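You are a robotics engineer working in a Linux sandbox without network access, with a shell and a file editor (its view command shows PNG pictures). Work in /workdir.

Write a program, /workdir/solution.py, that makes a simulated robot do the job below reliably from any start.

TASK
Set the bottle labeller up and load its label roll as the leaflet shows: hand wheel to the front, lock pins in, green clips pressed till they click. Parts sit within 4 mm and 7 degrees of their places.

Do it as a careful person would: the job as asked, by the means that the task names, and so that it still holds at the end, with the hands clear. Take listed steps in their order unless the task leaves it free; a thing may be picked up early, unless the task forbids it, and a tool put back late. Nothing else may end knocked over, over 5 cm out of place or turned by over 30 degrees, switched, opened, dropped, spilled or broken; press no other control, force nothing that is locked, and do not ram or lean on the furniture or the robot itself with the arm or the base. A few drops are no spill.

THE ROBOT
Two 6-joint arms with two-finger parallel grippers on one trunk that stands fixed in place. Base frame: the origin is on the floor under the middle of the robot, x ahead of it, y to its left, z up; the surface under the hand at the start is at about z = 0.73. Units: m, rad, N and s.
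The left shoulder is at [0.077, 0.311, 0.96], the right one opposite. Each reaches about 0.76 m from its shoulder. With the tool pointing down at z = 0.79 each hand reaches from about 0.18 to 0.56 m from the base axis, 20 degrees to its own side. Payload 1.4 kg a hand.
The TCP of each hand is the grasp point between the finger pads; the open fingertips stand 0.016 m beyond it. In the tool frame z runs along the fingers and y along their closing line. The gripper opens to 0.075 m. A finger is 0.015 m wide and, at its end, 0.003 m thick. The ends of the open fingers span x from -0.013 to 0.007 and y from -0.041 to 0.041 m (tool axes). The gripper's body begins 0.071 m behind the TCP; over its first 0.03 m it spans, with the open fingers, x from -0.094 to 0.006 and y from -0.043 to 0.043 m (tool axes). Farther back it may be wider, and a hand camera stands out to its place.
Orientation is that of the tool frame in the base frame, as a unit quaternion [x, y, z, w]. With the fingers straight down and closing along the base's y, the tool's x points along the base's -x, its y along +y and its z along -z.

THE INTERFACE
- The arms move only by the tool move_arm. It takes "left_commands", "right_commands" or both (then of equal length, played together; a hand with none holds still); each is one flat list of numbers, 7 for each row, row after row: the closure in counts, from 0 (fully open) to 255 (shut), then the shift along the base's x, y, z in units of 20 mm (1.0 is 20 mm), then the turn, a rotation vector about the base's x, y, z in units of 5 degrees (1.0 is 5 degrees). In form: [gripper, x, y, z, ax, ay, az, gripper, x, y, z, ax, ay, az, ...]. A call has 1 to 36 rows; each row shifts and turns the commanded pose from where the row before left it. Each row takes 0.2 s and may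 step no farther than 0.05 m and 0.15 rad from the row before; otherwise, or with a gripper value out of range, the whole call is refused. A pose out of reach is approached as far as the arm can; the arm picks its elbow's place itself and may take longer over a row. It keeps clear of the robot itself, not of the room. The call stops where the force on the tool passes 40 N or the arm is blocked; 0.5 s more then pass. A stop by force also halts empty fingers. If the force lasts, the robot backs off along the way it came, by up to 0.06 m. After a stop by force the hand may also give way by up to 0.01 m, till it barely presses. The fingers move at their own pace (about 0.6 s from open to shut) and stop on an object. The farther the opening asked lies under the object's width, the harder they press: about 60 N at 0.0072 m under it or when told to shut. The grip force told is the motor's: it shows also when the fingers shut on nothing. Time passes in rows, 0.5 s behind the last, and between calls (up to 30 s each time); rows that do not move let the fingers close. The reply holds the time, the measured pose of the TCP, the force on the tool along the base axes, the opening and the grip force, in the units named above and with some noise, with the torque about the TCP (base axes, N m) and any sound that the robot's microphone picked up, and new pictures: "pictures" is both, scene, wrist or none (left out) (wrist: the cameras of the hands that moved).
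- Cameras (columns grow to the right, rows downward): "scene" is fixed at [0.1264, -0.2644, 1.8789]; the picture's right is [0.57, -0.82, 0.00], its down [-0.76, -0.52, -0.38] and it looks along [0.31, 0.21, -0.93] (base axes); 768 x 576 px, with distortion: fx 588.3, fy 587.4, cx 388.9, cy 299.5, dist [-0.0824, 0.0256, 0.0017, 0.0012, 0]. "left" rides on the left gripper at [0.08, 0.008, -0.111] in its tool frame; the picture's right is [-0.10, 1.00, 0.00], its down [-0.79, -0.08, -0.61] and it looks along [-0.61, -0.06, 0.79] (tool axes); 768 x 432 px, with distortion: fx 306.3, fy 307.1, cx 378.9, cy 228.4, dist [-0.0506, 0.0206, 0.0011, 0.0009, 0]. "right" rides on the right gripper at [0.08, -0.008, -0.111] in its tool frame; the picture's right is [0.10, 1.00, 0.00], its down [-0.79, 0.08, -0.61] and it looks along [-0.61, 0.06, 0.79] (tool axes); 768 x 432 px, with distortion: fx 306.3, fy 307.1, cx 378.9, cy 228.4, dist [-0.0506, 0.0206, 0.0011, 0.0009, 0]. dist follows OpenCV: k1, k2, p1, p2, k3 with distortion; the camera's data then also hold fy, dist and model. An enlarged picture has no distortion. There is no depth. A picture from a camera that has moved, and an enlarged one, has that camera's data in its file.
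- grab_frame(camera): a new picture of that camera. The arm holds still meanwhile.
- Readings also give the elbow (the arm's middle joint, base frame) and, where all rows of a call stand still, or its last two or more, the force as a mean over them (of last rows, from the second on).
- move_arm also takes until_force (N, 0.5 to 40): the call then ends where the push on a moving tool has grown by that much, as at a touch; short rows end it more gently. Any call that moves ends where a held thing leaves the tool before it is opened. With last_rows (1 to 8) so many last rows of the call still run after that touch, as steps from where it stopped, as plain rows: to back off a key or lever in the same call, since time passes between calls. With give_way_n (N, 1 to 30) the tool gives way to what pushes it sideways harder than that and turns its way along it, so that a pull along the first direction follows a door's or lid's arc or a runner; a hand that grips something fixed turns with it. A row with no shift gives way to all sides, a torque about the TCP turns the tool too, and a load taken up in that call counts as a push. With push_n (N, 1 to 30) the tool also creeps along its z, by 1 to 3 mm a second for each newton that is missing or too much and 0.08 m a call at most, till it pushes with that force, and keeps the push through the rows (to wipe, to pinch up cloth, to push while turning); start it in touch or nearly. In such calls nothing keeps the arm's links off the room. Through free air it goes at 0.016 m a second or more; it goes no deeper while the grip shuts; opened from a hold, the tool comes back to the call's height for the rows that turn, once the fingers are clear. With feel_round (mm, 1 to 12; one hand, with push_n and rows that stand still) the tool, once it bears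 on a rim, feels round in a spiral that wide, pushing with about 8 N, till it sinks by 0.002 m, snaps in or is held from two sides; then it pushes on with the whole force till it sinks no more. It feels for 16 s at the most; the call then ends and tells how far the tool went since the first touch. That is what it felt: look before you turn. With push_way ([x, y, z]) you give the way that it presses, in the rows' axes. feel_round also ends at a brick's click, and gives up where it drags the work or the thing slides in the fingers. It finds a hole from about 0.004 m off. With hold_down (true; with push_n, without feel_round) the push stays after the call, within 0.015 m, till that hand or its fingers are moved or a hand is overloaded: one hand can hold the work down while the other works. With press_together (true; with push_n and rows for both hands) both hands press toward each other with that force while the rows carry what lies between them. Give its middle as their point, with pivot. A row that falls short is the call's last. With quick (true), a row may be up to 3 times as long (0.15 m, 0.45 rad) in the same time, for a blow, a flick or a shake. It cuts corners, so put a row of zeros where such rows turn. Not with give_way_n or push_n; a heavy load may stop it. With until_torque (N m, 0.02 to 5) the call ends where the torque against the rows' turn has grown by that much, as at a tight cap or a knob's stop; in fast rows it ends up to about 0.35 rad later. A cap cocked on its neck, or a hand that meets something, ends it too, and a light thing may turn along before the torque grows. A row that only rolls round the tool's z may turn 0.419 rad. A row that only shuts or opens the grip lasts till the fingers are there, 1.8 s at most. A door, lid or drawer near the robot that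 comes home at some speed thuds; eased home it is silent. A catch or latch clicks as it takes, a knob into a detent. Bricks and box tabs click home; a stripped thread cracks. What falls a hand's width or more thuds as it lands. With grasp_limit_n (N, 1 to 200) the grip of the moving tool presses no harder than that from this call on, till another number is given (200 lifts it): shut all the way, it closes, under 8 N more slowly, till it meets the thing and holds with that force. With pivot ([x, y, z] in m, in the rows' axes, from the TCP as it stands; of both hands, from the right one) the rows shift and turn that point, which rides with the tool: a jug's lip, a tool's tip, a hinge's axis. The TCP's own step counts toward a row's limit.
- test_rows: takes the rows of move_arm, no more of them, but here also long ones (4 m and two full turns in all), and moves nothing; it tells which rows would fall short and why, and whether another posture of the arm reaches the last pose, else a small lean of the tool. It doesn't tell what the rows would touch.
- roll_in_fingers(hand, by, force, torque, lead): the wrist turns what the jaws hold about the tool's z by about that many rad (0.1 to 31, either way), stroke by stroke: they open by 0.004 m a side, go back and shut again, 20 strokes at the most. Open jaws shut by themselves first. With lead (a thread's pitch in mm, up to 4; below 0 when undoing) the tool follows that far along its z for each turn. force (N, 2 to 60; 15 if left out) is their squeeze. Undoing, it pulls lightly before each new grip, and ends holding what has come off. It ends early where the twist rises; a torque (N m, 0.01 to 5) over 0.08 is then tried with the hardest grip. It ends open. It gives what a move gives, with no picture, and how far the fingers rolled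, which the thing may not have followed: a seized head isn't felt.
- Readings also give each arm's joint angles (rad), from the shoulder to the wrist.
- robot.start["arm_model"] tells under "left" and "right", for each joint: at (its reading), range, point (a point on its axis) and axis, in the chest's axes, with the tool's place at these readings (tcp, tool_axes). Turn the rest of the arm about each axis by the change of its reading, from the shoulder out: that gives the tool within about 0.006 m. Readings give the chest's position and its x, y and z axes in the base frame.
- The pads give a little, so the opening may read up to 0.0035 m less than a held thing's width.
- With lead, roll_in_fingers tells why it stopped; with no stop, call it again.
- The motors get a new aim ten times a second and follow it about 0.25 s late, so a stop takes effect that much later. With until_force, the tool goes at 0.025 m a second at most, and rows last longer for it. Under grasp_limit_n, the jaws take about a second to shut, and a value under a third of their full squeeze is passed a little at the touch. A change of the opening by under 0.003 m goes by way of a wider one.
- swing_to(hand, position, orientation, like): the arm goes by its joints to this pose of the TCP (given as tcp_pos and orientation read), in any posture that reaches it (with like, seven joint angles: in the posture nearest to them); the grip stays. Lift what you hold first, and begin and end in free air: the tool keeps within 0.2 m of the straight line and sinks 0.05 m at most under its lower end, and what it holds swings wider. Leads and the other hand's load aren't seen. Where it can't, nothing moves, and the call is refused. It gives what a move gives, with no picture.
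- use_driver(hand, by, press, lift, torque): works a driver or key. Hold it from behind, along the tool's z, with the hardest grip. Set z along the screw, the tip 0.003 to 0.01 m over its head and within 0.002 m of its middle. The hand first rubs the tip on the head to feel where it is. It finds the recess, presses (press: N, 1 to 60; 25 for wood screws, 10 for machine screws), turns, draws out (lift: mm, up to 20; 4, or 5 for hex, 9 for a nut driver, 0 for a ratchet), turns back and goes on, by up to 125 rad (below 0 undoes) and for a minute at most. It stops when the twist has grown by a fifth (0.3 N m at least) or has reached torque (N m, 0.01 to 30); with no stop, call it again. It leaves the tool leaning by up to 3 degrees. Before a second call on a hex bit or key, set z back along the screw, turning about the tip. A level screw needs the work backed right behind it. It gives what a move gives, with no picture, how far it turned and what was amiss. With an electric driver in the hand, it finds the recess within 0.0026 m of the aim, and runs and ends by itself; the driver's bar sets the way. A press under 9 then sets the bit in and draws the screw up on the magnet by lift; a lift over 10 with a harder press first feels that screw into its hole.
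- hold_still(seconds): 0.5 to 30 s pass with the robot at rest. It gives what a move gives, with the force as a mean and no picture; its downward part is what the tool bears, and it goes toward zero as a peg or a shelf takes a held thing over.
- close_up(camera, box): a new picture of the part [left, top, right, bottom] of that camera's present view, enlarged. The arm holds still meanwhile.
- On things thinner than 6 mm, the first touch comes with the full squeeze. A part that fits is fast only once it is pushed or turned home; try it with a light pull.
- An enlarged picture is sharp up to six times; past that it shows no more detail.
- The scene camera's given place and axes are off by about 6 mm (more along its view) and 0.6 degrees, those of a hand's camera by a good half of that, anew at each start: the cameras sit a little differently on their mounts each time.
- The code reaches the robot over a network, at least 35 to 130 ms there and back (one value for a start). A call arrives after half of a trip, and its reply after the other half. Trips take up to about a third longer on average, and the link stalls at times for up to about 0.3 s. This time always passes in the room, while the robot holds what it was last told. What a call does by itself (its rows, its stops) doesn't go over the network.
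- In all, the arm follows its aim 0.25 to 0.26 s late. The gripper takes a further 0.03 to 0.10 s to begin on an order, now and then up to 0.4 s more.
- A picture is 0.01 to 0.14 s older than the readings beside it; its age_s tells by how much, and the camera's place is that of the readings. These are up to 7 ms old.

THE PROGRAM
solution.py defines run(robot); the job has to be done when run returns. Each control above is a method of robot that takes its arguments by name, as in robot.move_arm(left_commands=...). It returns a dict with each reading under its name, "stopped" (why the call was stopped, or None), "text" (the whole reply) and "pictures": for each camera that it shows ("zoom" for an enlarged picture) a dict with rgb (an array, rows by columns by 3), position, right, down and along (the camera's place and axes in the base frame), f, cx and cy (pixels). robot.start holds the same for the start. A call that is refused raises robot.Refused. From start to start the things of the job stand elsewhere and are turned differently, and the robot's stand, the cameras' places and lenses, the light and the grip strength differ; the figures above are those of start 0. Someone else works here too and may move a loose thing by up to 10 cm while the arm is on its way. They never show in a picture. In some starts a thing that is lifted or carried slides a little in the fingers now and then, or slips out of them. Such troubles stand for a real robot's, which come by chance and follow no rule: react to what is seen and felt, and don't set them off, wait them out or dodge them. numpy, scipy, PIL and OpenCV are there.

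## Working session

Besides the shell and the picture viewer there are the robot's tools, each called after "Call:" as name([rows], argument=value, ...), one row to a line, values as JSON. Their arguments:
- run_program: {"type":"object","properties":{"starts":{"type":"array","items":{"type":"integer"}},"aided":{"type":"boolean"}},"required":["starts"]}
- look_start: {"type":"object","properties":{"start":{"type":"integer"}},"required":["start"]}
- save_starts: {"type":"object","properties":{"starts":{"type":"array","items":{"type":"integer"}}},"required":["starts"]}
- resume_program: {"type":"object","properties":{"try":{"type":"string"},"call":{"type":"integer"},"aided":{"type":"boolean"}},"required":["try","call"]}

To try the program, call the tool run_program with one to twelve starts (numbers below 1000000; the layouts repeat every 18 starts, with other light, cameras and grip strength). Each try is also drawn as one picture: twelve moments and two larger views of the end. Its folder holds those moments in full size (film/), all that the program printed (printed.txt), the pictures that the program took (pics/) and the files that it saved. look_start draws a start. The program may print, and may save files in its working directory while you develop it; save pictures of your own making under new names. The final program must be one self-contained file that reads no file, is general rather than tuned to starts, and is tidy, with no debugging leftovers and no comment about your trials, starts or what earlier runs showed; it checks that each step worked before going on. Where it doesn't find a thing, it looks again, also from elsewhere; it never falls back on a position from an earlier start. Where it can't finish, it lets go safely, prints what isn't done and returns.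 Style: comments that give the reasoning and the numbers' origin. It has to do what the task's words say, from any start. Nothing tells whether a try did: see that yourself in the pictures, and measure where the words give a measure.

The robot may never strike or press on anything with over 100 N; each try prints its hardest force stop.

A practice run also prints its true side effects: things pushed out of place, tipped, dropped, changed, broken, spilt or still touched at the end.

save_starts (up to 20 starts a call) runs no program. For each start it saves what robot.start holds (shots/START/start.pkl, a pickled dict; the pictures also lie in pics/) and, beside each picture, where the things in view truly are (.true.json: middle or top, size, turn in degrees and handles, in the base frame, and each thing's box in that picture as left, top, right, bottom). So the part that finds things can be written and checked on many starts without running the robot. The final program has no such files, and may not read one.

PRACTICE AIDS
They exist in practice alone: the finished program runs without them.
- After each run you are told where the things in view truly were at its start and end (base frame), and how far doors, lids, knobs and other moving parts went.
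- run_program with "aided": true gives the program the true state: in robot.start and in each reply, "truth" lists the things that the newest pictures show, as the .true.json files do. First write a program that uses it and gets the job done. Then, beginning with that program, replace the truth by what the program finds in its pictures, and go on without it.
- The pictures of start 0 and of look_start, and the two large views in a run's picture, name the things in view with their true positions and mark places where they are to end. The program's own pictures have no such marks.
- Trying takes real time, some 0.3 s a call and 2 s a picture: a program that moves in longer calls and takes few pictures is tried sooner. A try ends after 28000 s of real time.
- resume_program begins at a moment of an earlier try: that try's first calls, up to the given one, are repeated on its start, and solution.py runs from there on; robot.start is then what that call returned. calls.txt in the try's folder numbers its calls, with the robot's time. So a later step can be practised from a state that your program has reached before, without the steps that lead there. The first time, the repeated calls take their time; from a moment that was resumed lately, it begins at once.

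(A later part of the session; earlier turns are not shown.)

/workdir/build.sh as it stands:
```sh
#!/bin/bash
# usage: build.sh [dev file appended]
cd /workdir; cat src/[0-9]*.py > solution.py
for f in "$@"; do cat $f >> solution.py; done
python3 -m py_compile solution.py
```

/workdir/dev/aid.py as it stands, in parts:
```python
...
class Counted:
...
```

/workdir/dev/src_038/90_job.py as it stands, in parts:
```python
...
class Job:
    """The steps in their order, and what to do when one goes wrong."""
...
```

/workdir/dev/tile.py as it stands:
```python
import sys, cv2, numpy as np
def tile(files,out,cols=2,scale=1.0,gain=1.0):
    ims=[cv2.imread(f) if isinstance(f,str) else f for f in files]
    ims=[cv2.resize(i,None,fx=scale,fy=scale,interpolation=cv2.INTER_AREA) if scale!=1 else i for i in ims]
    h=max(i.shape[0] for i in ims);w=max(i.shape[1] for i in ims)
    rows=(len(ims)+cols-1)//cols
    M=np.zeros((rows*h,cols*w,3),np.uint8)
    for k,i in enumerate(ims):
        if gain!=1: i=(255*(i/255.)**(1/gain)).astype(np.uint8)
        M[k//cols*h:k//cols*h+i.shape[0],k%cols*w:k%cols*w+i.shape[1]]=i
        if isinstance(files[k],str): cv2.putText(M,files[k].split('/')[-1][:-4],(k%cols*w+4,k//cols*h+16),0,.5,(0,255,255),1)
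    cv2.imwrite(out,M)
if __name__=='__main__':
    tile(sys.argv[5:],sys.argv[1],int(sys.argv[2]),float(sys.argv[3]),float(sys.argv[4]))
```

Call:
run_program(starts=[148,149,150,151,152,153,154,155,156,157,158,159])

```text
start 148: the program ran to its end; ended at 931 s after 738 calls; force stops 0; side effects: none; picture: runs/038_start148/film.png
truly, at the start (base frame, m): yellow guide disc middle [0.427, 0.367, 0.772], turned -88.0 degrees; yellow guide disc middle [0.507, 0.37, 0.772], turned -88.0 degrees; label roll middle [0.495, 0.259, 0.766], turned -50.0 degrees; blue take-up spool middle [0.331, 0.05, 0.75], turned -60.0 degrees; red lock pin middle [0.616, 0.4, 0.77], turned -88.0 degrees; red lock pin middle [0.618, 0.345, 0.77], turned -88.0 degrees; side plate middle [0.55, -0.38, 0.765], turned -90.0 degrees; side plate middle [0.608, -0.38, 0.765], turned -90.0 degrees; orange drive roller middle [0.459, -0.457, 0.752], turned -55.0 degrees; black roller middle [0.372, -0.34, 0.757], turned 90.0 degrees; white peel plate middle [0.43, -0.273, 0.756], turned -90.0 degrees; green axle clip middle [0.55, -0.277, 0.745], turned -90.0 degrees; green axle clip middle [0.608, -0.277, 0.745], turned -90.0 degrees; pink cleaning cloth middle [0.43, 0.573, 0.755]; reel board middle [0.534, 0.321, 0.748], turned -88.0 degrees; washing tray middle [0.52, 0.57, 0.742], turned -90.0 degrees
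truly, at the end (base frame, m): yellow guide disc middle [0.544, 0.093, 0.814], turned -90.0 degrees; yellow guide disc middle [0.496, 0.093, 0.814], turned -90.0 degrees; label roll middle [0.52, 0.093, 0.814], turned -90.0 degrees; blue take-up spool middle [0.52, 0.01, 0.814], turned -90.0 degrees; red lock pin middle [0.484, 0.093, 0.831], turned -90.0 degrees; red lock pin middle [0.484, 0.01, 0.831], turned -89.0 degrees; side plate middle [0.576, -0.12, 0.767], turned -90.0 degrees; side plate middle [0.464, -0.12, 0.767], turned -90.0 degrees; orange drive roller middle [0.513, -0.148, 0.781], turned -91.0 degrees; black roller middle [0.52, -0.108, 0.781], turned 89.0 degrees; white peel plate middle [0.52, -0.075, 0.781], turned -91.0 degrees; green axle clip middle [0.576, -0.128, 0.797], turned -90.0 degrees; green axle clip middle [0.464, -0.128, 0.797], turned -90.0 degrees; pink cleaning cloth middle [0.43, 0.573, 0.755]; roller board middle [0.49, -0.345, 0.74], turned -90.0 degrees; reel board middle [0.534, 0.321, 0.748], turned -88.0 degrees

start 149: the program ran to its end; ended at 890 s after 727 calls; force stops 0; side effects: none; picture: runs/038_start149/film.png
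truly, at the start (base frame, m): yellow guide disc middle [0.401, 0.285, 0.772], turned -95.0 degrees; yellow guide disc middle [0.481, 0.278, 0.772], turned -95.0 degrees; label roll middle [0.413, 0.178, 0.766], turned -95.0 degrees; blue take-up spool middle [0.613, 0.184, 0.758], turned 150.0 degrees; red lock pin middle [0.592, 0.294, 0.77], turned -95.0 degrees; red lock pin middle [0.588, 0.24, 0.77], turned -95.0 degrees; side plate middle [0.55, -0.48, 0.765], turned -90.0 degrees; side plate middle [0.608, -0.48, 0.765], turned -90.0 degrees; orange drive roller middle [0.382, -0.59, 0.75], turned -169.0 degrees; black roller middle [0.386, -0.229, 0.744], turned 18.0 degrees; white peel plate middle [0.43, -0.373, 0.756], turned -90.0 degrees; green axle clip middle [0.554, -0.354, 0.745], turned -107.0 degrees; green axle clip middle [0.608, -0.377, 0.745], turned -90.0 degrees; pink cleaning cloth middle [0.43, 0.473, 0.755]; washing tray middle [0.52, 0.47, 0.742], turned -90.0 degrees; roller board middle [0.49, -0.445, 0.74], turned -90.0 degrees
truly, at the end (base frame, m): yellow guide disc middle [0.544, -0.007, 0.814], turned -90.0 degrees; yellow guide disc middle [0.496, -0.007, 0.814], turned -90.0 degrees; label roll middle [0.52, -0.007, 0.814], turned -90.0 degrees; blue take-up spool middle [0.52, -0.09, 0.814], turned 90.0 degrees; red lock pin middle [0.484, -0.09, 0.831], turned -113.0 degrees; red lock pin middle [0.484, -0.007, 0.831], turned -54.0 degrees; side plate middle [0.576, -0.22, 0.767], turned -90.0 degrees; side plate middle [0.464, -0.22, 0.767], turned -90.0 degrees; orange drive roller middle [0.513, -0.248, 0.781], turned -90.0 degrees; black roller middle [0.52, -0.208, 0.781], turned 89.0 degrees; white peel plate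 middle [0.52, -0.175, 0.781], turned -90.0 degrees; green axle clip middle [0.576, -0.228, 0.797], turned -90.0 degrees; green axle clip middle [0.464, -0.228, 0.797], turned -90.0 degrees; pink cleaning cloth middle [0.43, 0.473, 0.755]; roller board middle [0.489, -0.445, 0.74], turned -90.0 degrees; washing tray middle [0.52, 0.47, 0.742], turned -90.0 degrees

start 150: the program ran to its end; ended at 897 s after 760 calls; force stops 0; side effects: none; picture: runs/038_start150/film.png
truly, at the start (base frame, m): yellow guide disc middle [0.335, 0.445, 0.772], turned -90.0 degrees; yellow guide disc middle [0.415, 0.445, 0.772], turned -90.0 degrees; label roll middle [0.396, 0.377, 0.766], turned -177.0 degrees; blue take-up spool middle [0.644, 0.353, 0.75], turned -44.0 degrees; red lock pin middle [0.525, 0.47, 0.77], turned -90.0 degrees; red lock pin middle [0.525, 0.415, 0.77], turned -90.0 degrees; side plate middle [0.502, -0.28, 0.765], turned -87.0 degrees; side plate middle [0.56, -0.277, 0.765], turned -87.0 degrees; orange drive roller middle [0.45, -0.384, 0.751], turned 140.0 degrees; black roller middle [0.38, -0.242, 0.76], turned -87.0 degrees; white peel plate middle [0.377, -0.179, 0.756], turned -87.0 degrees; green axle clip middle [0.497, -0.177, 0.745], turned -87.0 degrees; green axle clip middle [0.555, -0.174, 0.745], turned -87.0 degrees; roller board middle [0.44, -0.248, 0.74], turned -87.0 degrees; reel board middle [0.44, 0.395, 0.748], turned -90.0 degrees; pink cleaning cloth middle [0.38, 0.673, 0.755]
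truly, at the end (base frame, m): yellow guide disc middle [0.446, 0.193, 0.814], turned -90.0 degrees; yellow guide disc middle [0.494, 0.193, 0.814], turned -90.0 degrees; label roll middle [0.47, 0.193, 0.814], turned 90.0 degrees; blue take-up spool middle [0.47, 0.11, 0.814], turned -90.0 degrees; red lock pin middle [0.434, 0.11, 0.831], turned -126.0 degrees; red lock pin middle [0.435, 0.193, 0.831], turned -113.0 degrees; side plate middle [0.526, -0.02, 0.767], turned -90.0 degrees; side plate middle [0.414, -0.02, 0.767], turned -90.0 degrees; orange drive roller middle [0.463, -0.048, 0.781], turned 90.0 degrees; black roller middle [0.47, -0.008, 0.781], turned -91.0 degrees; white peel plate middle [0.47, 0.025, 0.781], turned -90.0 degrees; green axle clip middle [0.526, -0.028, 0.797], turned -90.0 degrees; green axle clip middle [0.414, -0.028, 0.797], turned -90.0 degrees; reel board middle [0.44, 0.395, 0.748], turned -90.0 degrees; roller board middle [0.442, -0.248, 0.74], turned -87.0 degrees; pink cleaning cloth middle [0.38, 0.673, 0.755]

start 151: the program ran to its end; ended at 914 s after 729 calls; force stops 0; side effects: none; picture: runs/038_start151/film.png
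truly, at the start (base frame, m): yellow guide disc middle [0.382, 0.361, 0.772], turned -94.0 degrees; yellow guide disc middle [0.462, 0.356, 0.772], turned -94.0 degrees; label roll middle [0.395, 0.255, 0.766], turned -94.0 degrees; blue take-up spool middle [0.515, 0.329, 0.758], turned -166.0 degrees; red lock pin middle [0.573, 0.374, 0.77], turned -94.0 degrees; red lock pin middle [0.57, 0.319, 0.77], turned -94.0 degrees; side plate middle [0.55, -0.38, 0.765], turned -90.0 degrees; side plate middle [0.608, -0.38, 0.765], turned -90.0 degrees; orange drive roller middle [0.41, -0.479, 0.751], turned -25.0 degrees; black roller middle [0.344, -0.177, 0.744], turned -33.0 degrees; white peel plate middle [0.43, -0.273, 0.756], turned -90.0 degrees; green axle clip middle [0.55, -0.277, 0.745], turned -90.0 degrees; green axle clip middle [0.608, -0.277, 0.745], turned -90.0 degrees; roller board middle [0.49, -0.345, 0.74], turned -90.0 degrees; reel board middle [0.484, 0.305, 0.748], turned -94.0 degrees; labeller base middle [0.52, -0.025, 0.782], turned -90.0 degrees
truly, at the end (base frame, m): yellow guide disc middle [0.544, 0.093, 0.814], turned -90.0 degrees; yellow guide disc middle [0.496, 0.093, 0.814], turned -89.0 degrees; label roll middle [0.52, 0.093, 0.814], turned -90.0 degrees; blue take-up spool middle [0.52, 0.01, 0.814], turned -90.0 degrees; red lock pin middle [0.484, 0.01, 0.831], turned -91.0 degrees; red lock pin middle [0.485, 0.094, 0.831], turned -67.0 degrees; side plate middle [0.576, -0.12, 0.767], turned -90.0 degrees; side plate middle [0.464, -0.12, 0.767], turned -90.0 degrees; orange drive roller middle [0.513, -0.148, 0.781], turned -90.0 degrees; black roller middle [0.52, -0.108, 0.781], turned -90.0 degrees; white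 peel plate middle [0.52, -0.076, 0.781], turned -90.0 degrees; green axle clip middle [0.576, -0.128, 0.797], turned -90.0 degrees; green axle clip middle [0.464, -0.128, 0.797], turned -90.0 degrees; pink cleaning cloth middle [0.43, 0.573, 0.755]; roller board middle [0.49, -0.345, 0.74], turned -90.0 degrees; reel board middle [0.483, 0.305, 0.748], turned -94.0 degrees

start 152: the program ran to its end; ended at 955 s after 792 calls; force stops 0; side effects: none; picture: runs/038_start152/film.png
truly, at the start (base frame, m): yellow guide disc middle [0.389, 0.404, 0.772], turned -90.0 degrees; yellow guide disc middle [0.469, 0.405, 0.772], turned -90.0 degrees; label roll middle [0.447, 0.305, 0.766], turned -97.0 degrees; blue take-up spool middle [0.339, 0.305, 0.754], turned 73.0 degrees; red lock pin middle [0.579, 0.43, 0.77], turned -90.0 degrees; red lock pin middle [0.579, 0.375, 0.77], turned -90.0 degrees; side plate middle [0.55, -0.33, 0.765], turned -90.0 degrees; side plate middle [0.608, -0.33, 0.765], turned -90.0 degrees; orange drive roller middle [0.428, -0.357, 0.76], turned -90.0 degrees; black roller middle [0.47, -0.445, 0.744], turned 66.0 degrees; white peel plate middle [0.43, -0.223, 0.756], turned -90.0 degrees; green axle clip middle [0.55, -0.227, 0.745], turned -90.0 degrees; green axle clip middle [0.608, -0.227, 0.745], turned -90.0 degrees; pink cleaning cloth middle [0.43, 0.623, 0.755]; reel board middle [0.495, 0.355, 0.748], turned -90.0 degrees; roller board middle [0.49, -0.295, 0.74], turned -90.0 degrees
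truly, at the end (base frame, m): yellow guide disc middle [0.544, 0.143, 0.814], turned -90.0 degrees; yellow guide disc middle [0.496, 0.143, 0.814], turned -90.0 degrees; label roll middle [0.52, 0.143, 0.814], turned -90.0 degrees; blue take-up spool middle [0.52, 0.06, 0.814], turned 90.0 degrees; red lock pin middle [0.484, 0.144, 0.831], turned -112.0 degrees; red lock pin middle [0.484, 0.06, 0.831], turned -126.0 degrees; side plate middle [0.576, -0.07, 0.767], turned -90.0 degrees; side plate middle [0.464, -0.069, 0.767], turned -90.0 degrees; orange drive roller middle [0.512, -0.098, 0.781], turned -91.0 degrees; black roller middle [0.519, -0.058, 0.781], turned 90.0 degrees; white peel plate middle [0.521, -0.025, 0.781], turned -90.0 degrees; green axle clip middle [0.576, -0.078, 0.797], turned -90.0 degrees; green axle clip middle [0.464, -0.077, 0.797], turned -91.0 degrees; reel board middle [0.494, 0.355, 0.748], turned -90.0 degrees; roller board middle [0.49, -0.295, 0.74], turned -90.0 degrees; pink cleaning cloth middle [0.43, 0.623, 0.755]

start 153: the program ran to its end; ended at 900 s after 710 calls; force stops 0; side effects: none; picture: runs/038_start153/film.png
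truly, at the start (base frame, m): yellow guide disc middle [0.385, 0.407, 0.772], turned -98.0 degrees; yellow guide disc middle [0.465, 0.395, 0.772], turned -98.0 degrees; label roll middle [0.437, 0.276, 0.766], turned 74.0 degrees; blue take-up spool middle [0.65, 0.424, 0.754], turned 95.0 degrees; red lock pin middle [0.577, 0.404, 0.77], turned -98.0 degrees; red lock pin middle [0.569, 0.349, 0.77], turned -98.0 degrees; side plate middle [0.549, -0.33, 0.765], turned -89.0 degrees; side plate middle [0.607, -0.329, 0.765], turned -89.0 degrees; orange drive roller middle [0.488, -0.449, 0.75], turned 165.0 degrees; black roller middle [0.375, -0.113, 0.744], turned 92.0 degrees; white peel plate middle [0.427, -0.225, 0.756], turned -89.0 degrees; green axle clip middle [0.548, -0.227, 0.745], turned -89.0 degrees; green axle clip middle [0.591, -0.197, 0.745], turned -77.0 degrees; pink cleaning cloth middle [0.43, 0.623, 0.755]; reel board middle [0.482, 0.342, 0.748], turned -98.0 degrees; roller board middle [0.489, -0.296, 0.74], turned -89.0 degrees
truly, at the end (base frame, m): yellow guide disc middle [0.544, 0.143, 0.814], turned -90.0 degrees; yellow guide disc middle [0.496, 0.143, 0.814], turned -90.0 degrees; label roll middle [0.52, 0.143, 0.814], turned 90.0 degrees; blue take-up spool middle [0.52, 0.06, 0.814], turned 90.0 degrees; red lock pin middle [0.484, 0.061, 0.831], turned -138.0 degrees; red lock pin middle [0.484, 0.144, 0.831], turned -53.0 degrees; side plate middle [0.576, -0.07, 0.767], turned -90.0 degrees; side plate middle [0.464, -0.07, 0.767], turned -90.0 degrees; orange drive roller middle [0.513, -0.098, 0.781], turned -90.0 degrees; black roller middle [0.52, -0.058, 0.781], turned 90.0 degrees; white peel plate middle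 [0.52, -0.025, 0.781], turned -90.0 degrees; green axle clip middle [0.464, -0.078, 0.797], turned -90.0 degrees; green axle clip middle [0.576, -0.078, 0.797], turned -89.0 degrees; reel board middle [0.482, 0.342, 0.748], turned -98.0 degrees; roller board middle [0.488, -0.296, 0.74], turned -89.0 degrees; pink cleaning cloth middle [0.43, 0.623, 0.755]

start 154: the program ran to its end; ended at 1055 s after 832 calls; force stops 0; side effects: none; picture: runs/038_start154/film.png
truly, at the start (base frame, m): yellow guide disc middle [0.397, 0.367, 0.772], turned -93.0 degrees; yellow guide disc middle [0.477, 0.362, 0.772], turned -93.0 degrees; label roll middle [0.411, 0.261, 0.766], turned -93.0 degrees; blue take-up spool middle [0.351, 0.264, 0.758], turned -6.0 degrees; red lock pin middle [0.588, 0.38, 0.77], turned -93.0 degrees; red lock pin middle [0.585, 0.325, 0.77], turned -93.0 degrees; side plate middle [0.548, -0.378, 0.765], turned -88.0 degrees; side plate middle [0.606, -0.376, 0.765], turned -88.0 degrees; orange drive roller middle [0.358, -0.443, 0.752], turned -138.0 degrees; black roller middle [0.374, -0.115, 0.744], turned 15.0 degrees; white peel plate middle [0.423, -0.276, 0.756], turned -88.0 degrees; green axle clip middle [0.537, -0.264, 0.745], turned -134.0 degrees; green axle clip middle [0.601, -0.273, 0.745], turned -88.0 degrees; pink cleaning cloth middle [0.43, 0.573, 0.755]; reel board middle [0.499, 0.311, 0.748], turned -93.0 degrees; washing tray middle [0.52, 0.57, 0.742], turned -90.0 degrees
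truly, at the end (base frame, m): yellow guide disc middle [0.544, 0.093, 0.814], turned -90.0 degrees; yellow guide disc middle [0.495, 0.093, 0.814], turned -89.0 degrees; label roll middle [0.52, 0.093, 0.814], turned -90.0 degrees; blue take-up spool middle [0.52, 0.01, 0.814], turned -90.0 degrees; red lock pin middle [0.484, 0.01, 0.831], turned -114.0 degrees; red lock pin middle [0.484, 0.093, 0.831], turned -102.0 degrees; side plate middle [0.576, -0.12, 0.767], turned -90.0 degrees; side plate middle [0.464, -0.12, 0.767], turned -90.0 degrees; orange drive roller middle [0.513, -0.148, 0.781], turned -90.0 degrees; black roller middle [0.52, -0.108, 0.781], turned -90.0 degrees; white peel plate middle [0.52, -0.075, 0.781], turned -90.0 degrees; green axle clip middle [0.576, -0.128, 0.797], turned -90.0 degrees; green axle clip middle [0.464, -0.128, 0.797], turned -90.0 degrees; pink cleaning cloth middle [0.43, 0.573, 0.755]; roller board middle [0.486, -0.346, 0.74], turned -88.0 degrees; reel board middle [0.499, 0.31, 0.748], turned -93.0 degrees
making way: the fingers did not get round the green clip

start 155: the program ran to its end; ended at 1034 s after 791 calls; force stops 0; side effects: none; picture: runs/038_start155/film.png
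truly, at the start (base frame, m): yellow guide disc middle [0.386, 0.367, 0.772], turned -88.0 degrees; yellow guide disc middle [0.466, 0.369, 0.772], turned -88.0 degrees; label roll middle [0.468, 0.256, 0.766], turned 88.0 degrees; blue take-up spool middle [0.37, 0.083, 0.75], turned 93.0 degrees; red lock pin middle [0.575, 0.397, 0.77], turned -88.0 degrees; red lock pin middle [0.576, 0.342, 0.77], turned -88.0 degrees; side plate middle [0.55, -0.38, 0.765], turned -90.0 degrees; side plate middle [0.608, -0.38, 0.765], turned -90.0 degrees; orange drive roller middle [0.345, -0.406, 0.752], turned 0.0 degrees; black roller middle [0.516, -0.498, 0.744], turned 96.0 degrees; white peel plate middle [0.43, -0.273, 0.756], turned -90.0 degrees; green axle clip middle [0.539, -0.262, 0.745], turned -127.0 degrees; green axle clip middle [0.608, -0.277, 0.745], turned -90.0 degrees; pink cleaning cloth middle [0.43, 0.573, 0.755]; roller board middle [0.49, -0.345, 0.74], turned -90.0 degrees; reel board middle [0.492, 0.319, 0.748], turned -88.0 degrees
truly, at the end (base frame, m): yellow guide disc middle [0.544, 0.093, 0.814], turned -90.0 degrees; yellow guide disc middle [0.495, 0.093, 0.814], turned -90.0 degrees; label roll middle [0.52, 0.093, 0.814], turned 90.0 degrees; blue take-up spool middle [0.52, 0.01, 0.814], turned 90.0 degrees; red lock pin middle [0.484, 0.093, 0.831], turned -53.0 degrees; red lock pin middle [0.484, 0.01, 0.831], turned -53.0 degrees; side plate middle [0.576, -0.12, 0.767], turned -90.0 degrees; side plate middle [0.464, -0.12, 0.767], turned -90.0 degrees; orange drive roller middle [0.513, -0.147, 0.781], turned -90.0 degrees; black roller middle [0.52, -0.108, 0.781], turned 90.0 degrees; white peel plate middle [0.52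, -0.075, 0.781], turned -90.0 degrees; green axle clip middle [0.576, -0.128, 0.797], turned -89.0 degrees; green axle clip middle [0.464, -0.128, 0.797], turned -90.0 degrees; pink cleaning cloth middle [0.43, 0.573, 0.755]; roller board middle [0.49, -0.345, 0.74], turned -90.0 degrees; reel board middle [0.492, 0.319, 0.748], turned -88.0 degrees

start 156: the program ran to its end; ended at 935 s after 746 calls; force stops 0; side effects: none; picture: runs/038_start156/film.png
truly, at the start (base frame, m): yellow guide disc middle [0.401, 0.297, 0.772], turned -88.0 degrees; yellow guide disc middle [0.481, 0.3, 0.772], turned -88.0 degrees; label roll middle [0.479, 0.222, 0.766], turned -11.0 degrees; blue take-up spool middle [0.346, 0.193, 0.754], turned 140.0 degrees; red lock pin middle [0.59, 0.329, 0.77], turned -88.0 degrees; red lock pin middle [0.592, 0.274, 0.77], turned -88.0 degrees; side plate middle [0.55, -0.43, 0.765], turned -90.0 degrees; side plate middle [0.608, -0.43, 0.765], turned -90.0 degrees; orange drive roller middle [0.382, -0.423, 0.752], turned -85.0 degrees; black roller middle [0.394, -0.519, 0.744], turned -92.0 degrees; white peel plate middle [0.43, -0.323, 0.756], turned -90.0 degrees; green axle clip middle [0.55, -0.327, 0.745], turned -90.0 degrees; green axle clip middle [0.608, -0.327, 0.745], turned -90.0 degrees; pink cleaning cloth middle [0.43, 0.523, 0.755]; reel board middle [0.507, 0.251, 0.748], turned -88.0 degrees; washing tray middle [0.52, 0.52, 0.742], turned -90.0 degrees
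truly, at the end (base frame, m): yellow guide disc middle [0.544, 0.043, 0.814], turned -90.0 degrees; yellow guide disc middle [0.496, 0.043, 0.814], turned -90.0 degrees; label roll middle [0.52, 0.043, 0.814], turned 90.0 degrees; blue take-up spool middle [0.52, -0.04, 0.814], turned 90.0 degrees; red lock pin middle [0.484, 0.043, 0.831], turned -68.0 degrees; red lock pin middle [0.484, -0.04, 0.831], turned -66.0 degrees; side plate middle [0.576, -0.17, 0.767], turned -90.0 degrees; side plate middle [0.464, -0.17, 0.767], turned -90.0 degrees; orange drive roller middle [0.513, -0.198, 0.781], turned -90.0 degrees; black roller middle [0.52, -0.158, 0.781], turned -91.0 degrees; white peel plate middle [0.519, -0.125, 0.781], turned -90.0 degrees; green axle clip middle [0.576, -0.178, 0.797], turned -90.0 degrees; green axle clip middle [0.464, -0.178, 0.797], turned -90.0 degrees; pink cleaning cloth middle [0.43, 0.523, 0.755]; roller board middle [0.489, -0.395, 0.74], turned -90.0 degrees; washing tray middle [0.52, 0.52, 0.742], turned -90.0 degrees
black roller: the black roller is not where it was

start 157: the program ran to its end; ended at 991 s after 835 calls; force stops 0; side effects: none; picture: runs/038_start157/film.png
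truly, at the start (base frame, m): yellow guide disc middle [0.387, 0.252, 0.772], turned -89.0 degrees; yellow guide disc middle [0.467, 0.253, 0.772], turned -89.0 degrees; label roll middle [0.409, 0.147, 0.766], turned -89.0 degrees; blue take-up spool middle [0.481, 0.156, 0.758], turned -61.0 degrees; red lock pin middle [0.577, 0.28, 0.77], turned -89.0 degrees; red lock pin middle [0.578, 0.225, 0.77], turned -89.0 degrees; side plate middle [0.536, -0.482, 0.765], turned -88.0 degrees; side plate middle [0.594, -0.48, 0.765], turned -88.0 degrees; orange drive roller middle [0.443, -0.56, 0.752], turned 30.0 degrees; black roller middle [0.363, -0.296, 0.744], turned 176.0 degrees; white peel plate middle [0.413, -0.378, 0.756], turned -88.0 degrees; green axle clip middle [0.533, -0.379, 0.745], turned -88.0 degrees; green axle clip middle [0.591, -0.377, 0.745], turned -88.0 degrees; pink cleaning cloth middle [0.43, 0.473, 0.755]; washing tray middle [0.52, 0.47, 0.742], turned -90.0 degrees; labeller base middle [0.52, -0.125, 0.782], turned -90.0 degrees
truly, at the end (base frame, m): yellow guide disc middle [0.544, -0.007, 0.814], turned -90.0 degrees; yellow guide disc middle [0.496, -0.007, 0.814], turned -90.0 degrees; label roll middle [0.52, -0.007, 0.814], turned -90.0 degrees; blue take-up spool middle [0.519, -0.09, 0.814], turned -90.0 degrees; red lock pin middle [0.484, -0.007, 0.831], turned -24.0 degrees; red lock pin middle [0.484, -0.09, 0.831], turned -28.0 degrees; side plate middle [0.576, -0.22, 0.767], turned -90.0 degrees; side plate middle [0.464, -0.22, 0.767], turned -90.0 degrees; orange drive roller middle [0.512, -0.248, 0.781], turned -90.0 degrees; black roller middle [0.52, -0.208, 0.781], turned 90.0 degrees; white peel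 plate middle [0.52, -0.175, 0.781], turned -90.0 degrees; green axle clip middle [0.576, -0.228, 0.797], turned -90.0 degrees; green axle clip middle [0.464, -0.228, 0.797], turned -90.0 degrees; pink cleaning cloth middle [0.43, 0.473, 0.755]; roller board middle [0.475, -0.449, 0.74], turned -88.0 degrees; washing tray middle [0.52, 0.47, 0.742], turned -90.0 degrees

start 158: the program ran to its end; ended at 2844 s after 2368 calls; force stops 0; side effects: none; picture: runs/038_start158/film.png
truly, at the start (base frame, m): yellow guide disc middle [0.352, 0.443, 0.772], turned -88.0 degrees; yellow guide disc middle [0.432, 0.445, 0.772], turned -88.0 degrees; label roll middle [0.428, 0.364, 0.766], turned -28.0 degrees; blue take-up spool middle [0.309, 0.193, 0.75], turned 71.0 degrees; red lock pin middle [0.541, 0.474, 0.77], turned -88.0 degrees; red lock pin middle [0.543, 0.419, 0.77], turned -88.0 degrees; side plate middle [0.498, -0.281, 0.765], turned -90.0 degrees; side plate middle [0.556, -0.282, 0.765], turned -90.0 degrees; orange drive roller middle [0.378, -0.37, 0.751], turned -18.0 degrees; black roller middle [0.378, -0.238, 0.76], turned -90.0 degrees; white peel plate middle [0.378, -0.174, 0.756], turned -90.0 degrees; green axle clip middle [0.498, -0.178, 0.745], turned -90.0 degrees; green axle clip middle [0.556, -0.179, 0.745], turned -90.0 degrees; roller board middle [0.438, -0.246, 0.74], turned -90.0 degrees; reel board middle [0.459, 0.396, 0.748], turned -88.0 degrees; pink cleaning cloth middle [0.38, 0.673, 0.755]
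truly, at the end (base frame, m): yellow guide disc middle [0.494, 0.193, 0.814], turned -90.0 degrees; yellow guide disc middle [0.445, 0.193, 0.814], turned -90.0 degrees; label roll middle [0.47, 0.193, 0.814], turned -90.0 degrees; blue take-up spool middle [0.47, 0.11, 0.814], turned 90.0 degrees; red lock pin middle [0.434, 0.193, 0.831], turned -53.0 degrees; red lock pin middle [0.434, 0.111, 0.831], turned -43.0 degrees; side plate middle [0.526, -0.02, 0.767], turned -90.0 degrees; side plate middle [0.414, -0.02, 0.767], turned -90.0 degrees; orange drive roller middle [0.462, -0.048, 0.781], turned -90.0 degrees; black roller middle [0.47, -0.008, 0.781], turned -90.0 degrees; white peel plate middle [0.47, 0.025, 0.781], turned -90.0 degrees; green axle clip middle [0.526, -0.028, 0.797], turned -90.0 degrees; green axle clip middle [0.414, -0.028, 0.797], turned -90.0 degrees; reel board middle [0.458, 0.396, 0.748], turned -88.0 degrees; roller board middle [0.438, -0.246, 0.74], turned -90.0 degrees; pink cleaning cloth middle [0.38, 0.673, 0.755]
rear clip: the green clip does not go in
rear clip: the green clip is not where it was
rear clip: the green clip does not go in
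rear clip: the green clip does not go in
rear clip: the green clip does not go in
rear clip: the green clip does not go in

start 159: the program ran to its end; ended at 1073 s after 876 calls; force stops 0; side effects: none; picture: runs/038_start159/film.png
truly, at the start (base frame, m): yellow guide disc middle [0.4, 0.302, 0.772], turned -89.0 degrees; yellow guide disc middle [0.48, 0.303, 0.772], turned -89.0 degrees; label roll middle [0.482, 0.219, 0.766], turned 138.0 degrees; blue take-up spool middle [0.377, 0.055, 0.75], turned 6.0 degrees; red lock pin middle [0.59, 0.329, 0.77], turned -89.0 degrees; red lock pin middle [0.591, 0.274, 0.77], turned -89.0 degrees; side plate middle [0.554, -0.427, 0.765], turned -86.0 degrees; side plate middle [0.611, -0.424, 0.765], turned -86.0 degrees; orange drive roller middle [0.434, -0.462, 0.76], turned -86.0 degrees; black roller middle [0.401, -0.531, 0.744], turned -91.0 degrees; white peel plate middle [0.427, -0.329, 0.756], turned -86.0 degrees; green axle clip middle [0.552, -0.311, 0.745], turned 50.0 degrees; green axle clip middle [0.605, -0.321, 0.745], turned -86.0 degrees; pink cleaning cloth middle [0.43, 0.523, 0.755]; reel board middle [0.506, 0.253, 0.748], turned -89.0 degrees; washing tray middle [0.52, 0.52, 0.742], turned -90.0 degrees
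truly, at the end (base frame, m): yellow guide disc middle [0.544, 0.043, 0.814], turned -90.0 degrees; yellow guide disc middle [0.495, 0.043, 0.814], turned -90.0 degrees; label roll middle [0.52, 0.043, 0.814], turned 90.0 degrees; blue take-up spool middle [0.52, -0.04, 0.814], turned 90.0 degrees; red lock pin middle [0.484, 0.043, 0.831], turned -133.0 degrees; red lock pin middle [0.484, -0.04, 0.831], turned -31.0 degrees; side plate middle [0.576, -0.17, 0.767], turned -90.0 degrees; side plate middle [0.464, -0.17, 0.767], turned -90.0 degrees; orange drive roller middle [0.513, -0.198, 0.781], turned -91.0 degrees; black roller middle [0.52, -0.158, 0.781], turned -91.0 degrees; white peel plate middle [0.52, -0.125, 0.781], turned -91.0 degrees; green axle clip middle [0.464, -0.178, 0.797], turned 90.0 degrees; green axle clip middle [0.576, -0.178, 0.797], turned -90.0 degrees; pink cleaning cloth middle [0.43, 0.523, 0.755]; roller board middle [0.492, -0.397, 0.74], turned -86.0 degrees; reel board middle [0.506, 0.253, 0.748], turned -89.0 degrees
```

```bash
cd /workdir; cat > dev/pics.py <<'E'
import glob,sys
def pairs(d):
    calls=[l.split() for l in open(d+'/calls.txt')]
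    g=[c for c in calls if c[-1] in('grab_frame','close_up')]
    p=sorted(glob.glob(d+'/pics/*.png'),key=lambda f:int(f.split('/')[-1].split('_')[0]))
    p=[f for f in p if not f.split('/')[-1].startswith('000')]
    return [(int(c[0]),float(c[1]),f) for c,f in zip(g,p)]
if __name__=='__main__':
    print(' '.join('%d@%.0f:%s'%(n,t,f.split('/')[-1][:-9]) for n,t,f in pairs(sys.argv[1]) if 'zoom' in f and float(sys.argv[2])<t<float(sys.argv[3])))
E
python3 dev/pics.py runs/038_start158 400 900; ls runs/038_start158/pics | wc -l; cat runs/038_start158/printed.txt
```

```text
314@403:350 317@407:353 320@409:357 332@420:369 343@430:380 372@477:411 376@481:416 391@494:431 399@501:439 432@554:474 436@558:478 442@563:485 446@566:489 471@604:515 475@608:519 484@616:528 512@660:558 516@664:562 520@667:566 548@708:595 553@715:600 556@718:603 571@731:618 579@737:627 583@741:631 586@744:634 589@748:637 591@750:639 595@756:643 598@760:646 610@774:659 613@778:662 616@781:665 621@784:670 646@823:696 650@826:700 656@831:706 678@864:729 682@868:733 697@881:748 712@894:763
1094
rear clip: the green clip does not go in
rear clip: the green clip is not where it was
rear clip: the green clip does not go in
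rear clip: the green clip does not go in
rear clip: the green clip does not go in
rear clip: the green clip does not go in
```

```bash
cd /workdir; python3 dev/tile.py /tmp/a.png 3 0.6 1.3 runs/038_start158/pics/{350,353,357,369,380,411,416,431,439,474,478,485,489,515,519}_zoom.png
```

```text
(no output)
```

View /tmp/a.png

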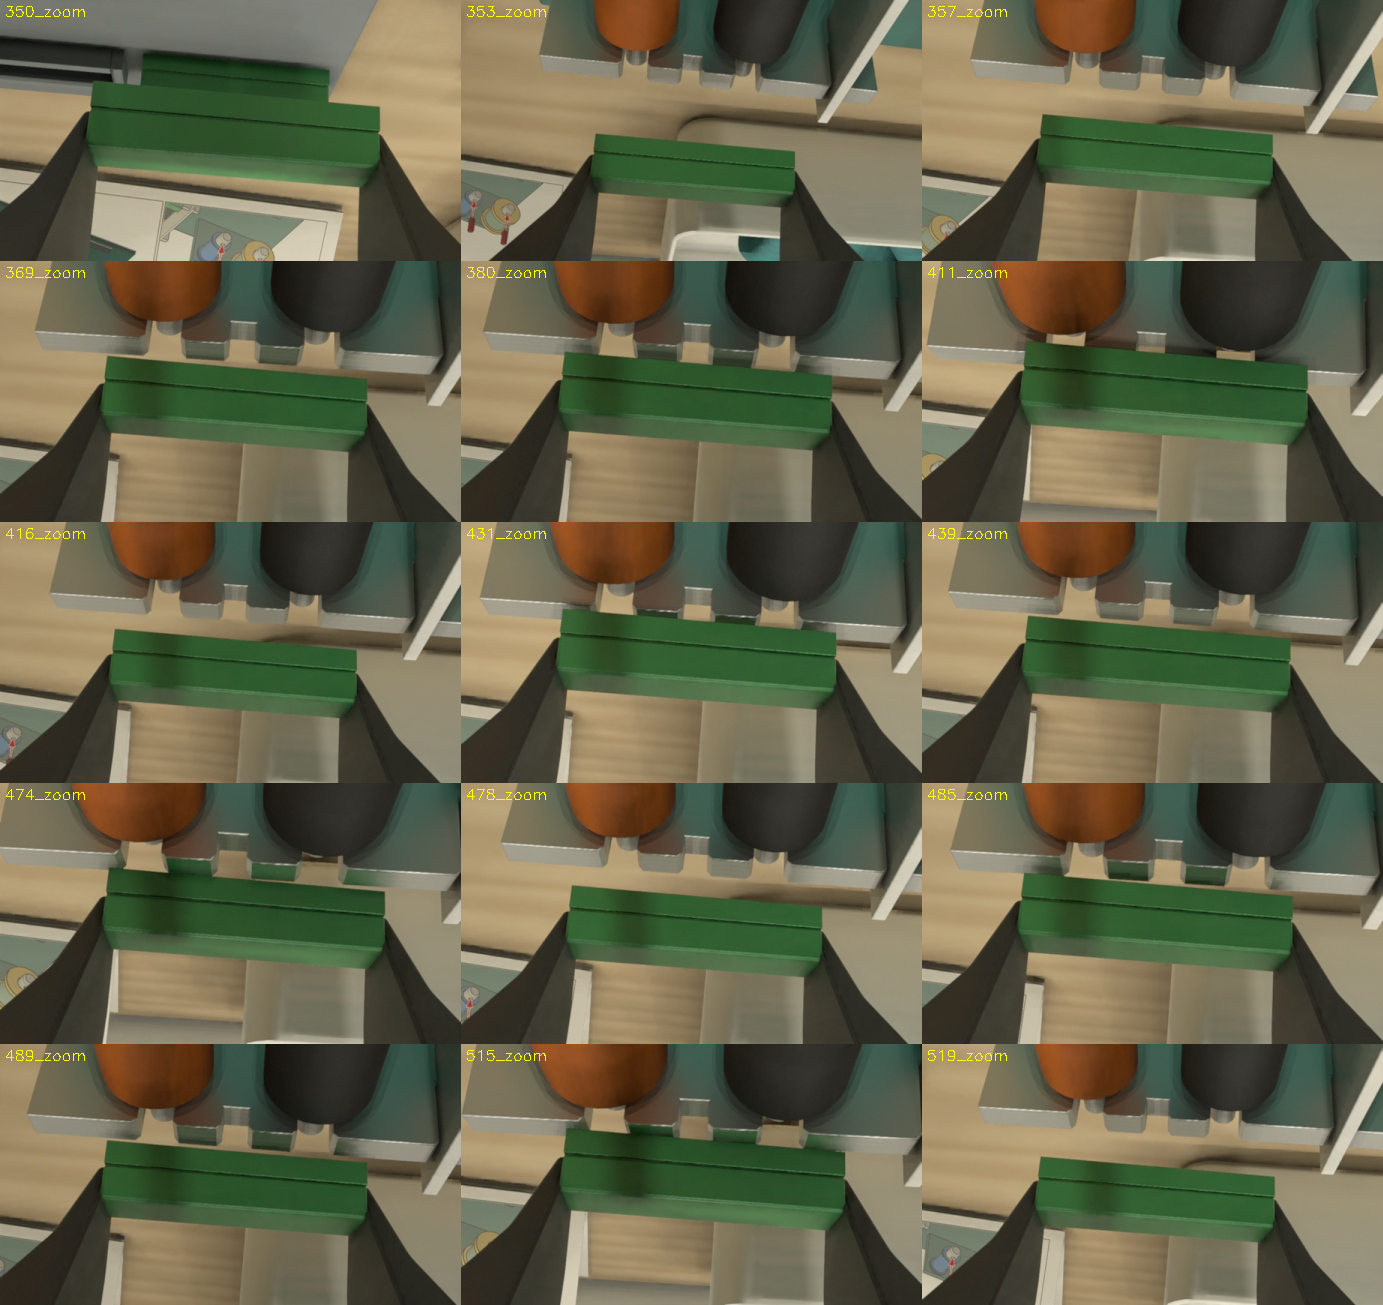

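```bash
cd /workdir; cat > dev/upto.py <<'E'
KEEP=True
_assemble=Job.assemble
Job.assemble=lambda self,steps:_assemble(self,steps[:7])
Job.TRIES=2
@guarded
def run(robot):
    Job(Counted(robot)).run()
E
./build.sh dev/aid.py dev/upto.py
```

```text
(no output)
```

Call:
run_program(starts=[158], aided=true)

```text
start 158: the program ran to its end; ended at 1201 s after 947 calls; force stops 0; side effects: none; picture: runs/039_start158/film.png
truly, at the start (base frame, m): yellow guide disc middle [0.352, 0.443, 0.772], turned -88.0 degrees; yellow guide disc middle [0.432, 0.445, 0.772], turned -88.0 degrees; label roll middle [0.428, 0.364, 0.766], turned -28.0 degrees; blue take-up spool middle [0.309, 0.193, 0.75], turned 71.0 degrees; red lock pin middle [0.541, 0.474, 0.77], turned -88.0 degrees; red lock pin middle [0.543, 0.419, 0.77], turned -88.0 degrees; side plate middle [0.498, -0.281, 0.765], turned -90.0 degrees; side plate middle [0.556, -0.282, 0.765], turned -90.0 degrees; orange drive roller middle [0.378, -0.37, 0.751], turned -18.0 degrees; black roller middle [0.378, -0.238, 0.76], turned -90.0 degrees; white peel plate middle [0.378, -0.174, 0.756], turned -90.0 degrees; green axle clip middle [0.498, -0.178, 0.745], turned -90.0 degrees; green axle clip middle [0.556, -0.179, 0.745], turned -90.0 degrees; roller board middle [0.438, -0.246, 0.74], turned -90.0 degrees; reel board middle [0.459, 0.396, 0.748], turned -88.0 degrees; pink cleaning cloth middle [0.38, 0.673, 0.755]
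truly, at the end (base frame, m): yellow guide disc middle [0.352, 0.443, 0.772], turned -88.0 degrees; yellow guide disc middle [0.432, 0.445, 0.772], turned -88.0 degrees; label roll middle [0.428, 0.364, 0.766], turned -28.0 degrees; blue take-up spool middle [0.309, 0.193, 0.75], turned 71.0 degrees; red lock pin middle [0.541, 0.474, 0.77], turned -88.0 degrees; red lock pin middle [0.543, 0.419, 0.77], turned -88.0 degrees; side plate middle [0.526, -0.02, 0.767], turned -90.0 degrees; side plate middle [0.414, -0.02, 0.767], turned -90.0 degrees; orange drive roller middle [0.462, -0.048, 0.781], turned -90.0 degrees; black roller middle [0.471, -0.008, 0.781], turned -90.0 degrees; white peel plate middle [0.471, 0.025, 0.781], turned -90.0 degrees; green axle clip middle [0.495, -0.178, 0.745], turned -88.0 degrees; green axle clip middle [0.557, -0.179, 0.745], turned -90.0 degrees; reel board middle [0.459, 0.396, 0.748], turned -88.0 degrees; roller board middle [0.439, -0.246, 0.74], turned -90.0 degrees; pink cleaning cloth middle [0.38, 0.673, 0.755]
rear clip: the green clip does not go in
rear clip: the green clip does not go in
Not done: rear clip, front clip.
```

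```bash
cd /workdir; n=$(grep -n "checkpoint t_rear_clip" runs/039_start158/log.txt | cut -d: -f1 | head -1); grep BASE runs/039_start158/log.txt; sed -n "$((n-10)),$((n+135))p" runs/039_start158/log.txt | grep -v "^ways\|snap [0-9]\|^held 0.05" | cut -c1-120
```

```text
BASE [477.7  71.9 730. ] [ 0.   0.  -0.3]
bearings 0.81 1058 [-0.3  0.2  0.2 -0.2 -0.2 -0.3]
sight green clip 0.96 seen 0.77 tint 0.98 0.13 [ 505.6 -181.1  744.5] [ 0.7  0.1 -0.4 -0.2 -0.9 -0.1]
close in [ 1.2 -0.   0.2 -0.2  0.3  0.1]
close in [-1.  -1.3  3.6 -0.3  0.2 -0.1]
close in [0.1 0.7 0.2 0.3 0.  0.3]
gap 62.80 57.10
held 0 0.96 [-0.8 -0.   0.4 -0.7 -0.7 -0.8]
== checkpoint t_rear_clip call 286 t 391.20 cpu 107 06:23:42
held 0 0.97 [ 0.8 -0.  -0.3  0.5 -2.   1.2]
bearings 0.78 859 [ 0.1  0.6  0.3 -0.1  0.2 -0.5]
   truth-est [-7.1  3.1  0.6] elbow 1.11
held 0 0.97 [-0.7  0.   0.2  0.8 -0.4  2.4]
bearings 0.79 774 [-0.9  1.8  0.2 -0.1  0.3  0. ]
   truth-est [-6.4  3.1 -0.3] elbow 1.06
line up [ 0.3  0.3 16.8  1.1  6.2  2.4]
held 0 0.96 [-0.1  0.   0.   0.   0.   0.1]
bearings 0.78 694 [ 0.1 -0.1 -0.6  0.   0.2 -0. ]
   truth-est [-6.   2.6 -0.2] elbow 1.02
line up [ 3.9  0.8 11.8  0.9  6.2  0.3]
engaged [4.1 1.  3.5 0.7 6.7 0.3]
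shoved 1 -7 6 0.5 [ 1.3  2.5  6.   1.4  4.7 -0.1]
shoved 1 -7 6 0.5 [-2.4  1.7  3.7  0.8  5.4  0.2]
shoved 1 -7 6 0.5 [-4.2  1.3  3.3  0.6  5.7  0.2]
shoved 1 -7 6 0.5 [-6.3  0.1  3.2  0.3  6.2  0.2]
shoved 0 0 0 1.5 [0.5 2.1 5.9 0.8 0.5 0.3]
shoved 0 0 0 3.0 [0.4 2.  3.8 0.6 0.6 0.2]
shoved 0 0 0 1.5 [ 2.5  2.7  4.7  0.6 -0.   0.2]
shoved 0 0 0 3.0 [1.9 2.6 4.  0.5 0.1 0.2]
shoved 2 -7 0 0.5 [ 1.9  2.9  7.2  1.3 -1.3 -0.2]
shoved 2 -7 0 0.5 [-0.9  1.5  5.1  0.6 -0.8 -0. ]
shoved 2 -7 0 0.5 [-3.4  1.5  4.4  0.5 -0.2  0.1]
shoved 2 -7 0 0.5 [-5.8  0.3  3.5  0.1  0.4  0.3]
shoved 0 0 0 1.5 [ 3.2 -0.6  4.7  0.5 -0.3 -0.4]
shoved 0 0 0 3.0 [ 1.5  1.5  3.9  0.5 -0.1 -0.1]
shoved 2 7 0 0.5 [11.2 -1.8  5.1  0.3 -0.3 -0.6]
shoved 0 0 0 1.5 [ 8.9  1.2  6.5  1.1 -1.4 -0.2]
shoved 0 0 0 3.0 [ 8.2  1.4  4.4  1.  -1.2 -0.2]
shoved 0 0 0 1.5 [ 8.9  1.4  4.8  0.9 -1.5 -0.2]
shoved 0 0 0 3.0 [ 8.4  1.6  4.2  0.9 -1.3 -0.2]
held 0 0.92 [ 0.4  0.  -0.3  0.7  0.7  1.4]
bearings 0.82 644 [-0.3 -0.6 -0.1 -0.1 -0.2 -0.4]
   truth-est [-7.6  3.1 -0.2] elbow 1.25
seen [11.5 -1.6  5.8  1.6 -1.2  0.5]
held 0 0.92 [-0.4 -0.   0.3 -0.2 -0.7 -0.5]
bearings 0.79 788 [ 0.6 -0.2  0.4 -0.1 -0.2  0.4]
   truth-est [-6.9  3.3  0.1] elbow 1.00
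line up [ 6.8  0.1 20.5  0.1  4.7 -0.1]
held 0 0.91 [ 0.1  0.  -0.1 -0.   0.4  0.4]
bearings 0.79 677 [-0.3  0.2  0.   0.   0.   0.2]
   truth-est [-6.5  3.2 -0.5] elbow 0.99
line up [ 4.4  1.2 11.   0.3  6.4  0.6]
engaged [ 5.8  2.1  3.8 -0.   6.8  0.6]
shoved 2 -7 6 0.5 [ 2.5  2.7  5.9  1.5  4.5 -0.4]
shoved 2 -7 6 0.5 [-0.5  2.1  4.1  1.   5.1 -0.2]
shoved 2 -7 6 0.5 [-4.1  1.1  3.5  0.6  5.9 -0.1]
shoved 2 -7 6 0.5 [-5.5  0.8  3.1  0.5  6.2  0. ]
shoved 0 0 0 1.5 [ 1.5  1.9  5.9  1.2  0.1 -0.2]
shoved 0 0 0 3.0 [ 0.5  1.3  3.7  0.9  0.3 -0.1]
shoved 0 0 0 1.5 [ 1.   1.6  4.2  0.9  0.1 -0.1]
shoved 0 0 0 3.0 [ 0.8  1.6  3.8  0.8  0.1 -0.1]
shoved 2 -7 0 0.5 [ 1.3  2.3  6.9  1.  -1.7 -0.5]
shoved 2 -7 0 0.5 [-0.3  2.1  4.5  0.8 -1.3 -0.3]
shoved 2 -7 0 0.5 [-3.3  1.9  4.   0.5 -0.6 -0.1]
shoved 2 -7 0 0.5 [-5.2  0.7  3.3  0.2 -0.2 -0. ]
shoved 0 0 0 1.5 [ 3.2 -0.6  4.5  0.6 -0.6 -0.6]
shoved 0 0 0 3.0 [ 1.3  1.7  4.   0.7 -0.5 -0.2]
shoved 2 7 0 0.5 [10.2 -1.1  5.1  0.4 -0.5 -0.6]
shoved 0 0 0 1.5 [ 8.2  2.4  6.3  1.1 -1.4 -0.3]
shoved 0 0 0 3.0 [ 7.2  2.1  4.   1.  -1.1 -0.2]
shoved 0 0 0 1.5 [ 7.6  2.1  4.6  0.9 -1.3 -0.3]
shoved 0 0 0 3.0 [ 7.3  2.4  4.   1.  -1.2 -0.2]
held 0 0.91 [ 0.4  0.  -0.1  0.6  0.5  1. ]
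bearings 0.76 628 [-0.1 -0.4  0.   0.1 -0.1 -0.1]
   truth-est [-7.3  3.6 -0.1] elbow 1.24
seen [10.1 -0.2  5.7  1.6 -1.1  0.4]
held 0 0.93 [-0.4 -0.   0.3 -0.5 -0.8 -1.1]
bearings 0.80 803 [-0.1  0.1 -0.2  0.2  0.  -0.1]
   truth-est [-7.2  2.9 -0.4] elbow 1.00
line up [ 5.1 -1.5 21.  -0.2  4.5 -1.4]
held 0 0.94 [ 0.   0.  -0.2  0.   0.5  0.3]
bearings 0.80 664 [ 0.1 -0.2 -0.2  0.1 -0.   0.2]
   truth-est [-6.7  3.2 -0.1] elbow 0.99
line up [ 4.6  1.2 10.6  0.   6.   0.3]
engaged [ 5.   1.   4.  -0.4  6.6  0.3]
shoved 2 -7 6 0.5 [ 0.6  2.9  6.3  1.3  4.8 -0.5]
shoved 2 -7 6 0.5 [-2.8  1.5  4.3  0.8  5.5 -0.3]
shoved 2 -7 6 0.5 [-4.3  0.3  4.1  0.3  5.9  0. ]
shoved 2 -7 6 0.5 [-5.9 -0.   3.7  0.   6.4  0.4]
shoved 0 0 0 1.5 [1.7 1.  6.  0.8 0.4 0. ]
shoved 0 0 0 3.0 [1.5 1.2 4.2 0.7 0.5 0.1]
shoved 2 -7 0 0.5 [ 1.   1.5  6.6  1.1 -0.9 -0.6]
shoved 2 -7 0 0.5 [-1.4  1.2  5.2  0.9 -0.4 -0.4]
shoved 2 -7 0 0.5 [-3.6  1.2  4.7  0.6 -0.  -0.1]
shoved 2 -7 0 0.5 [-5.5  0.5  4.4  0.2  0.4  0.2]
shoved 0 0 0 1.5 [ 1.2 -1.5  4.8  0.4 -0.1 -0.5]
shoved 0 0 0 3.0 [-0.8  0.9  4.   0.4  0.1 -0.1]
shoved 2 7 0 0.5 [ 8.7 -2.   5.4  0.2  0.1 -0.6]
shoved 0 0 0 1.5 [ 7.1  1.5  6.5  0.8 -0.9 -0.2]
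shoved 0 0 0 3.0 [ 5.9  1.7  3.9  0.8 -0.6 -0.2]
shoved 0 0 0 1.5 [ 6.3  1.6  5.   0.8 -0.7 -0.3]
shoved 0 0 0 3.0 [ 5.8  1.7  4.5  0.8 -0.5 -0.2]
held 0 0.94 [-0.2 -0.   0.3 -0.2 -0.5 -0.8]
bearings 0.75 735 [-0.2 -0.2  0.1  0.  -0.1 -0.1]
   truth-est [-6.7  3.   0.1] elbow 1.21
seen [10.6  1.4 10.4  1.  -1.7 -1.5]
held 0 0.94 [-0.   0.  -0.  -0.1 -0.  -0.1]
bearings 0.80 823 [ 0.2 -0.3  0.2 -0.  -0.1  0.1]
   truth-est [-7.   3.3 -0.3] elbow 0.98
line up [ 5.9 -0.9 23.9  0.1  5.4 -0.3]
held 0 0.96 [ 0.   0.  -0.1 -0.   0.2  0.2]
bearings 0.81 701 [ 0.5 -0.6  0.1  0.1 -0.  -0.1]
   truth-est [-6.8  3.6  0.2] elbow 0.96
line up [ 5.6  1.8 12.3  0.5  6.5  0.4]
held 0 0.95 [-0.   0.   0.   0.1 -0.1  0.1]
bearings 0.80 715 [-0.7  0.8 -0.2  0.1  0.   0.2]
   truth-est [-6.6  3.8  0.1] elbow 0.95
line up [ 5.5  1.6 12.5  0.6  6.6  0.2]
held 0 0.94 [-0.1 -0.   0.   0.  -0.1 -0.1]
bearings 0.76 753 [ 0.3  0.5 -0.1 -0.2  0.   0.2]
   truth-est [-6.2  3.5  0.2] elbow 0.94
```

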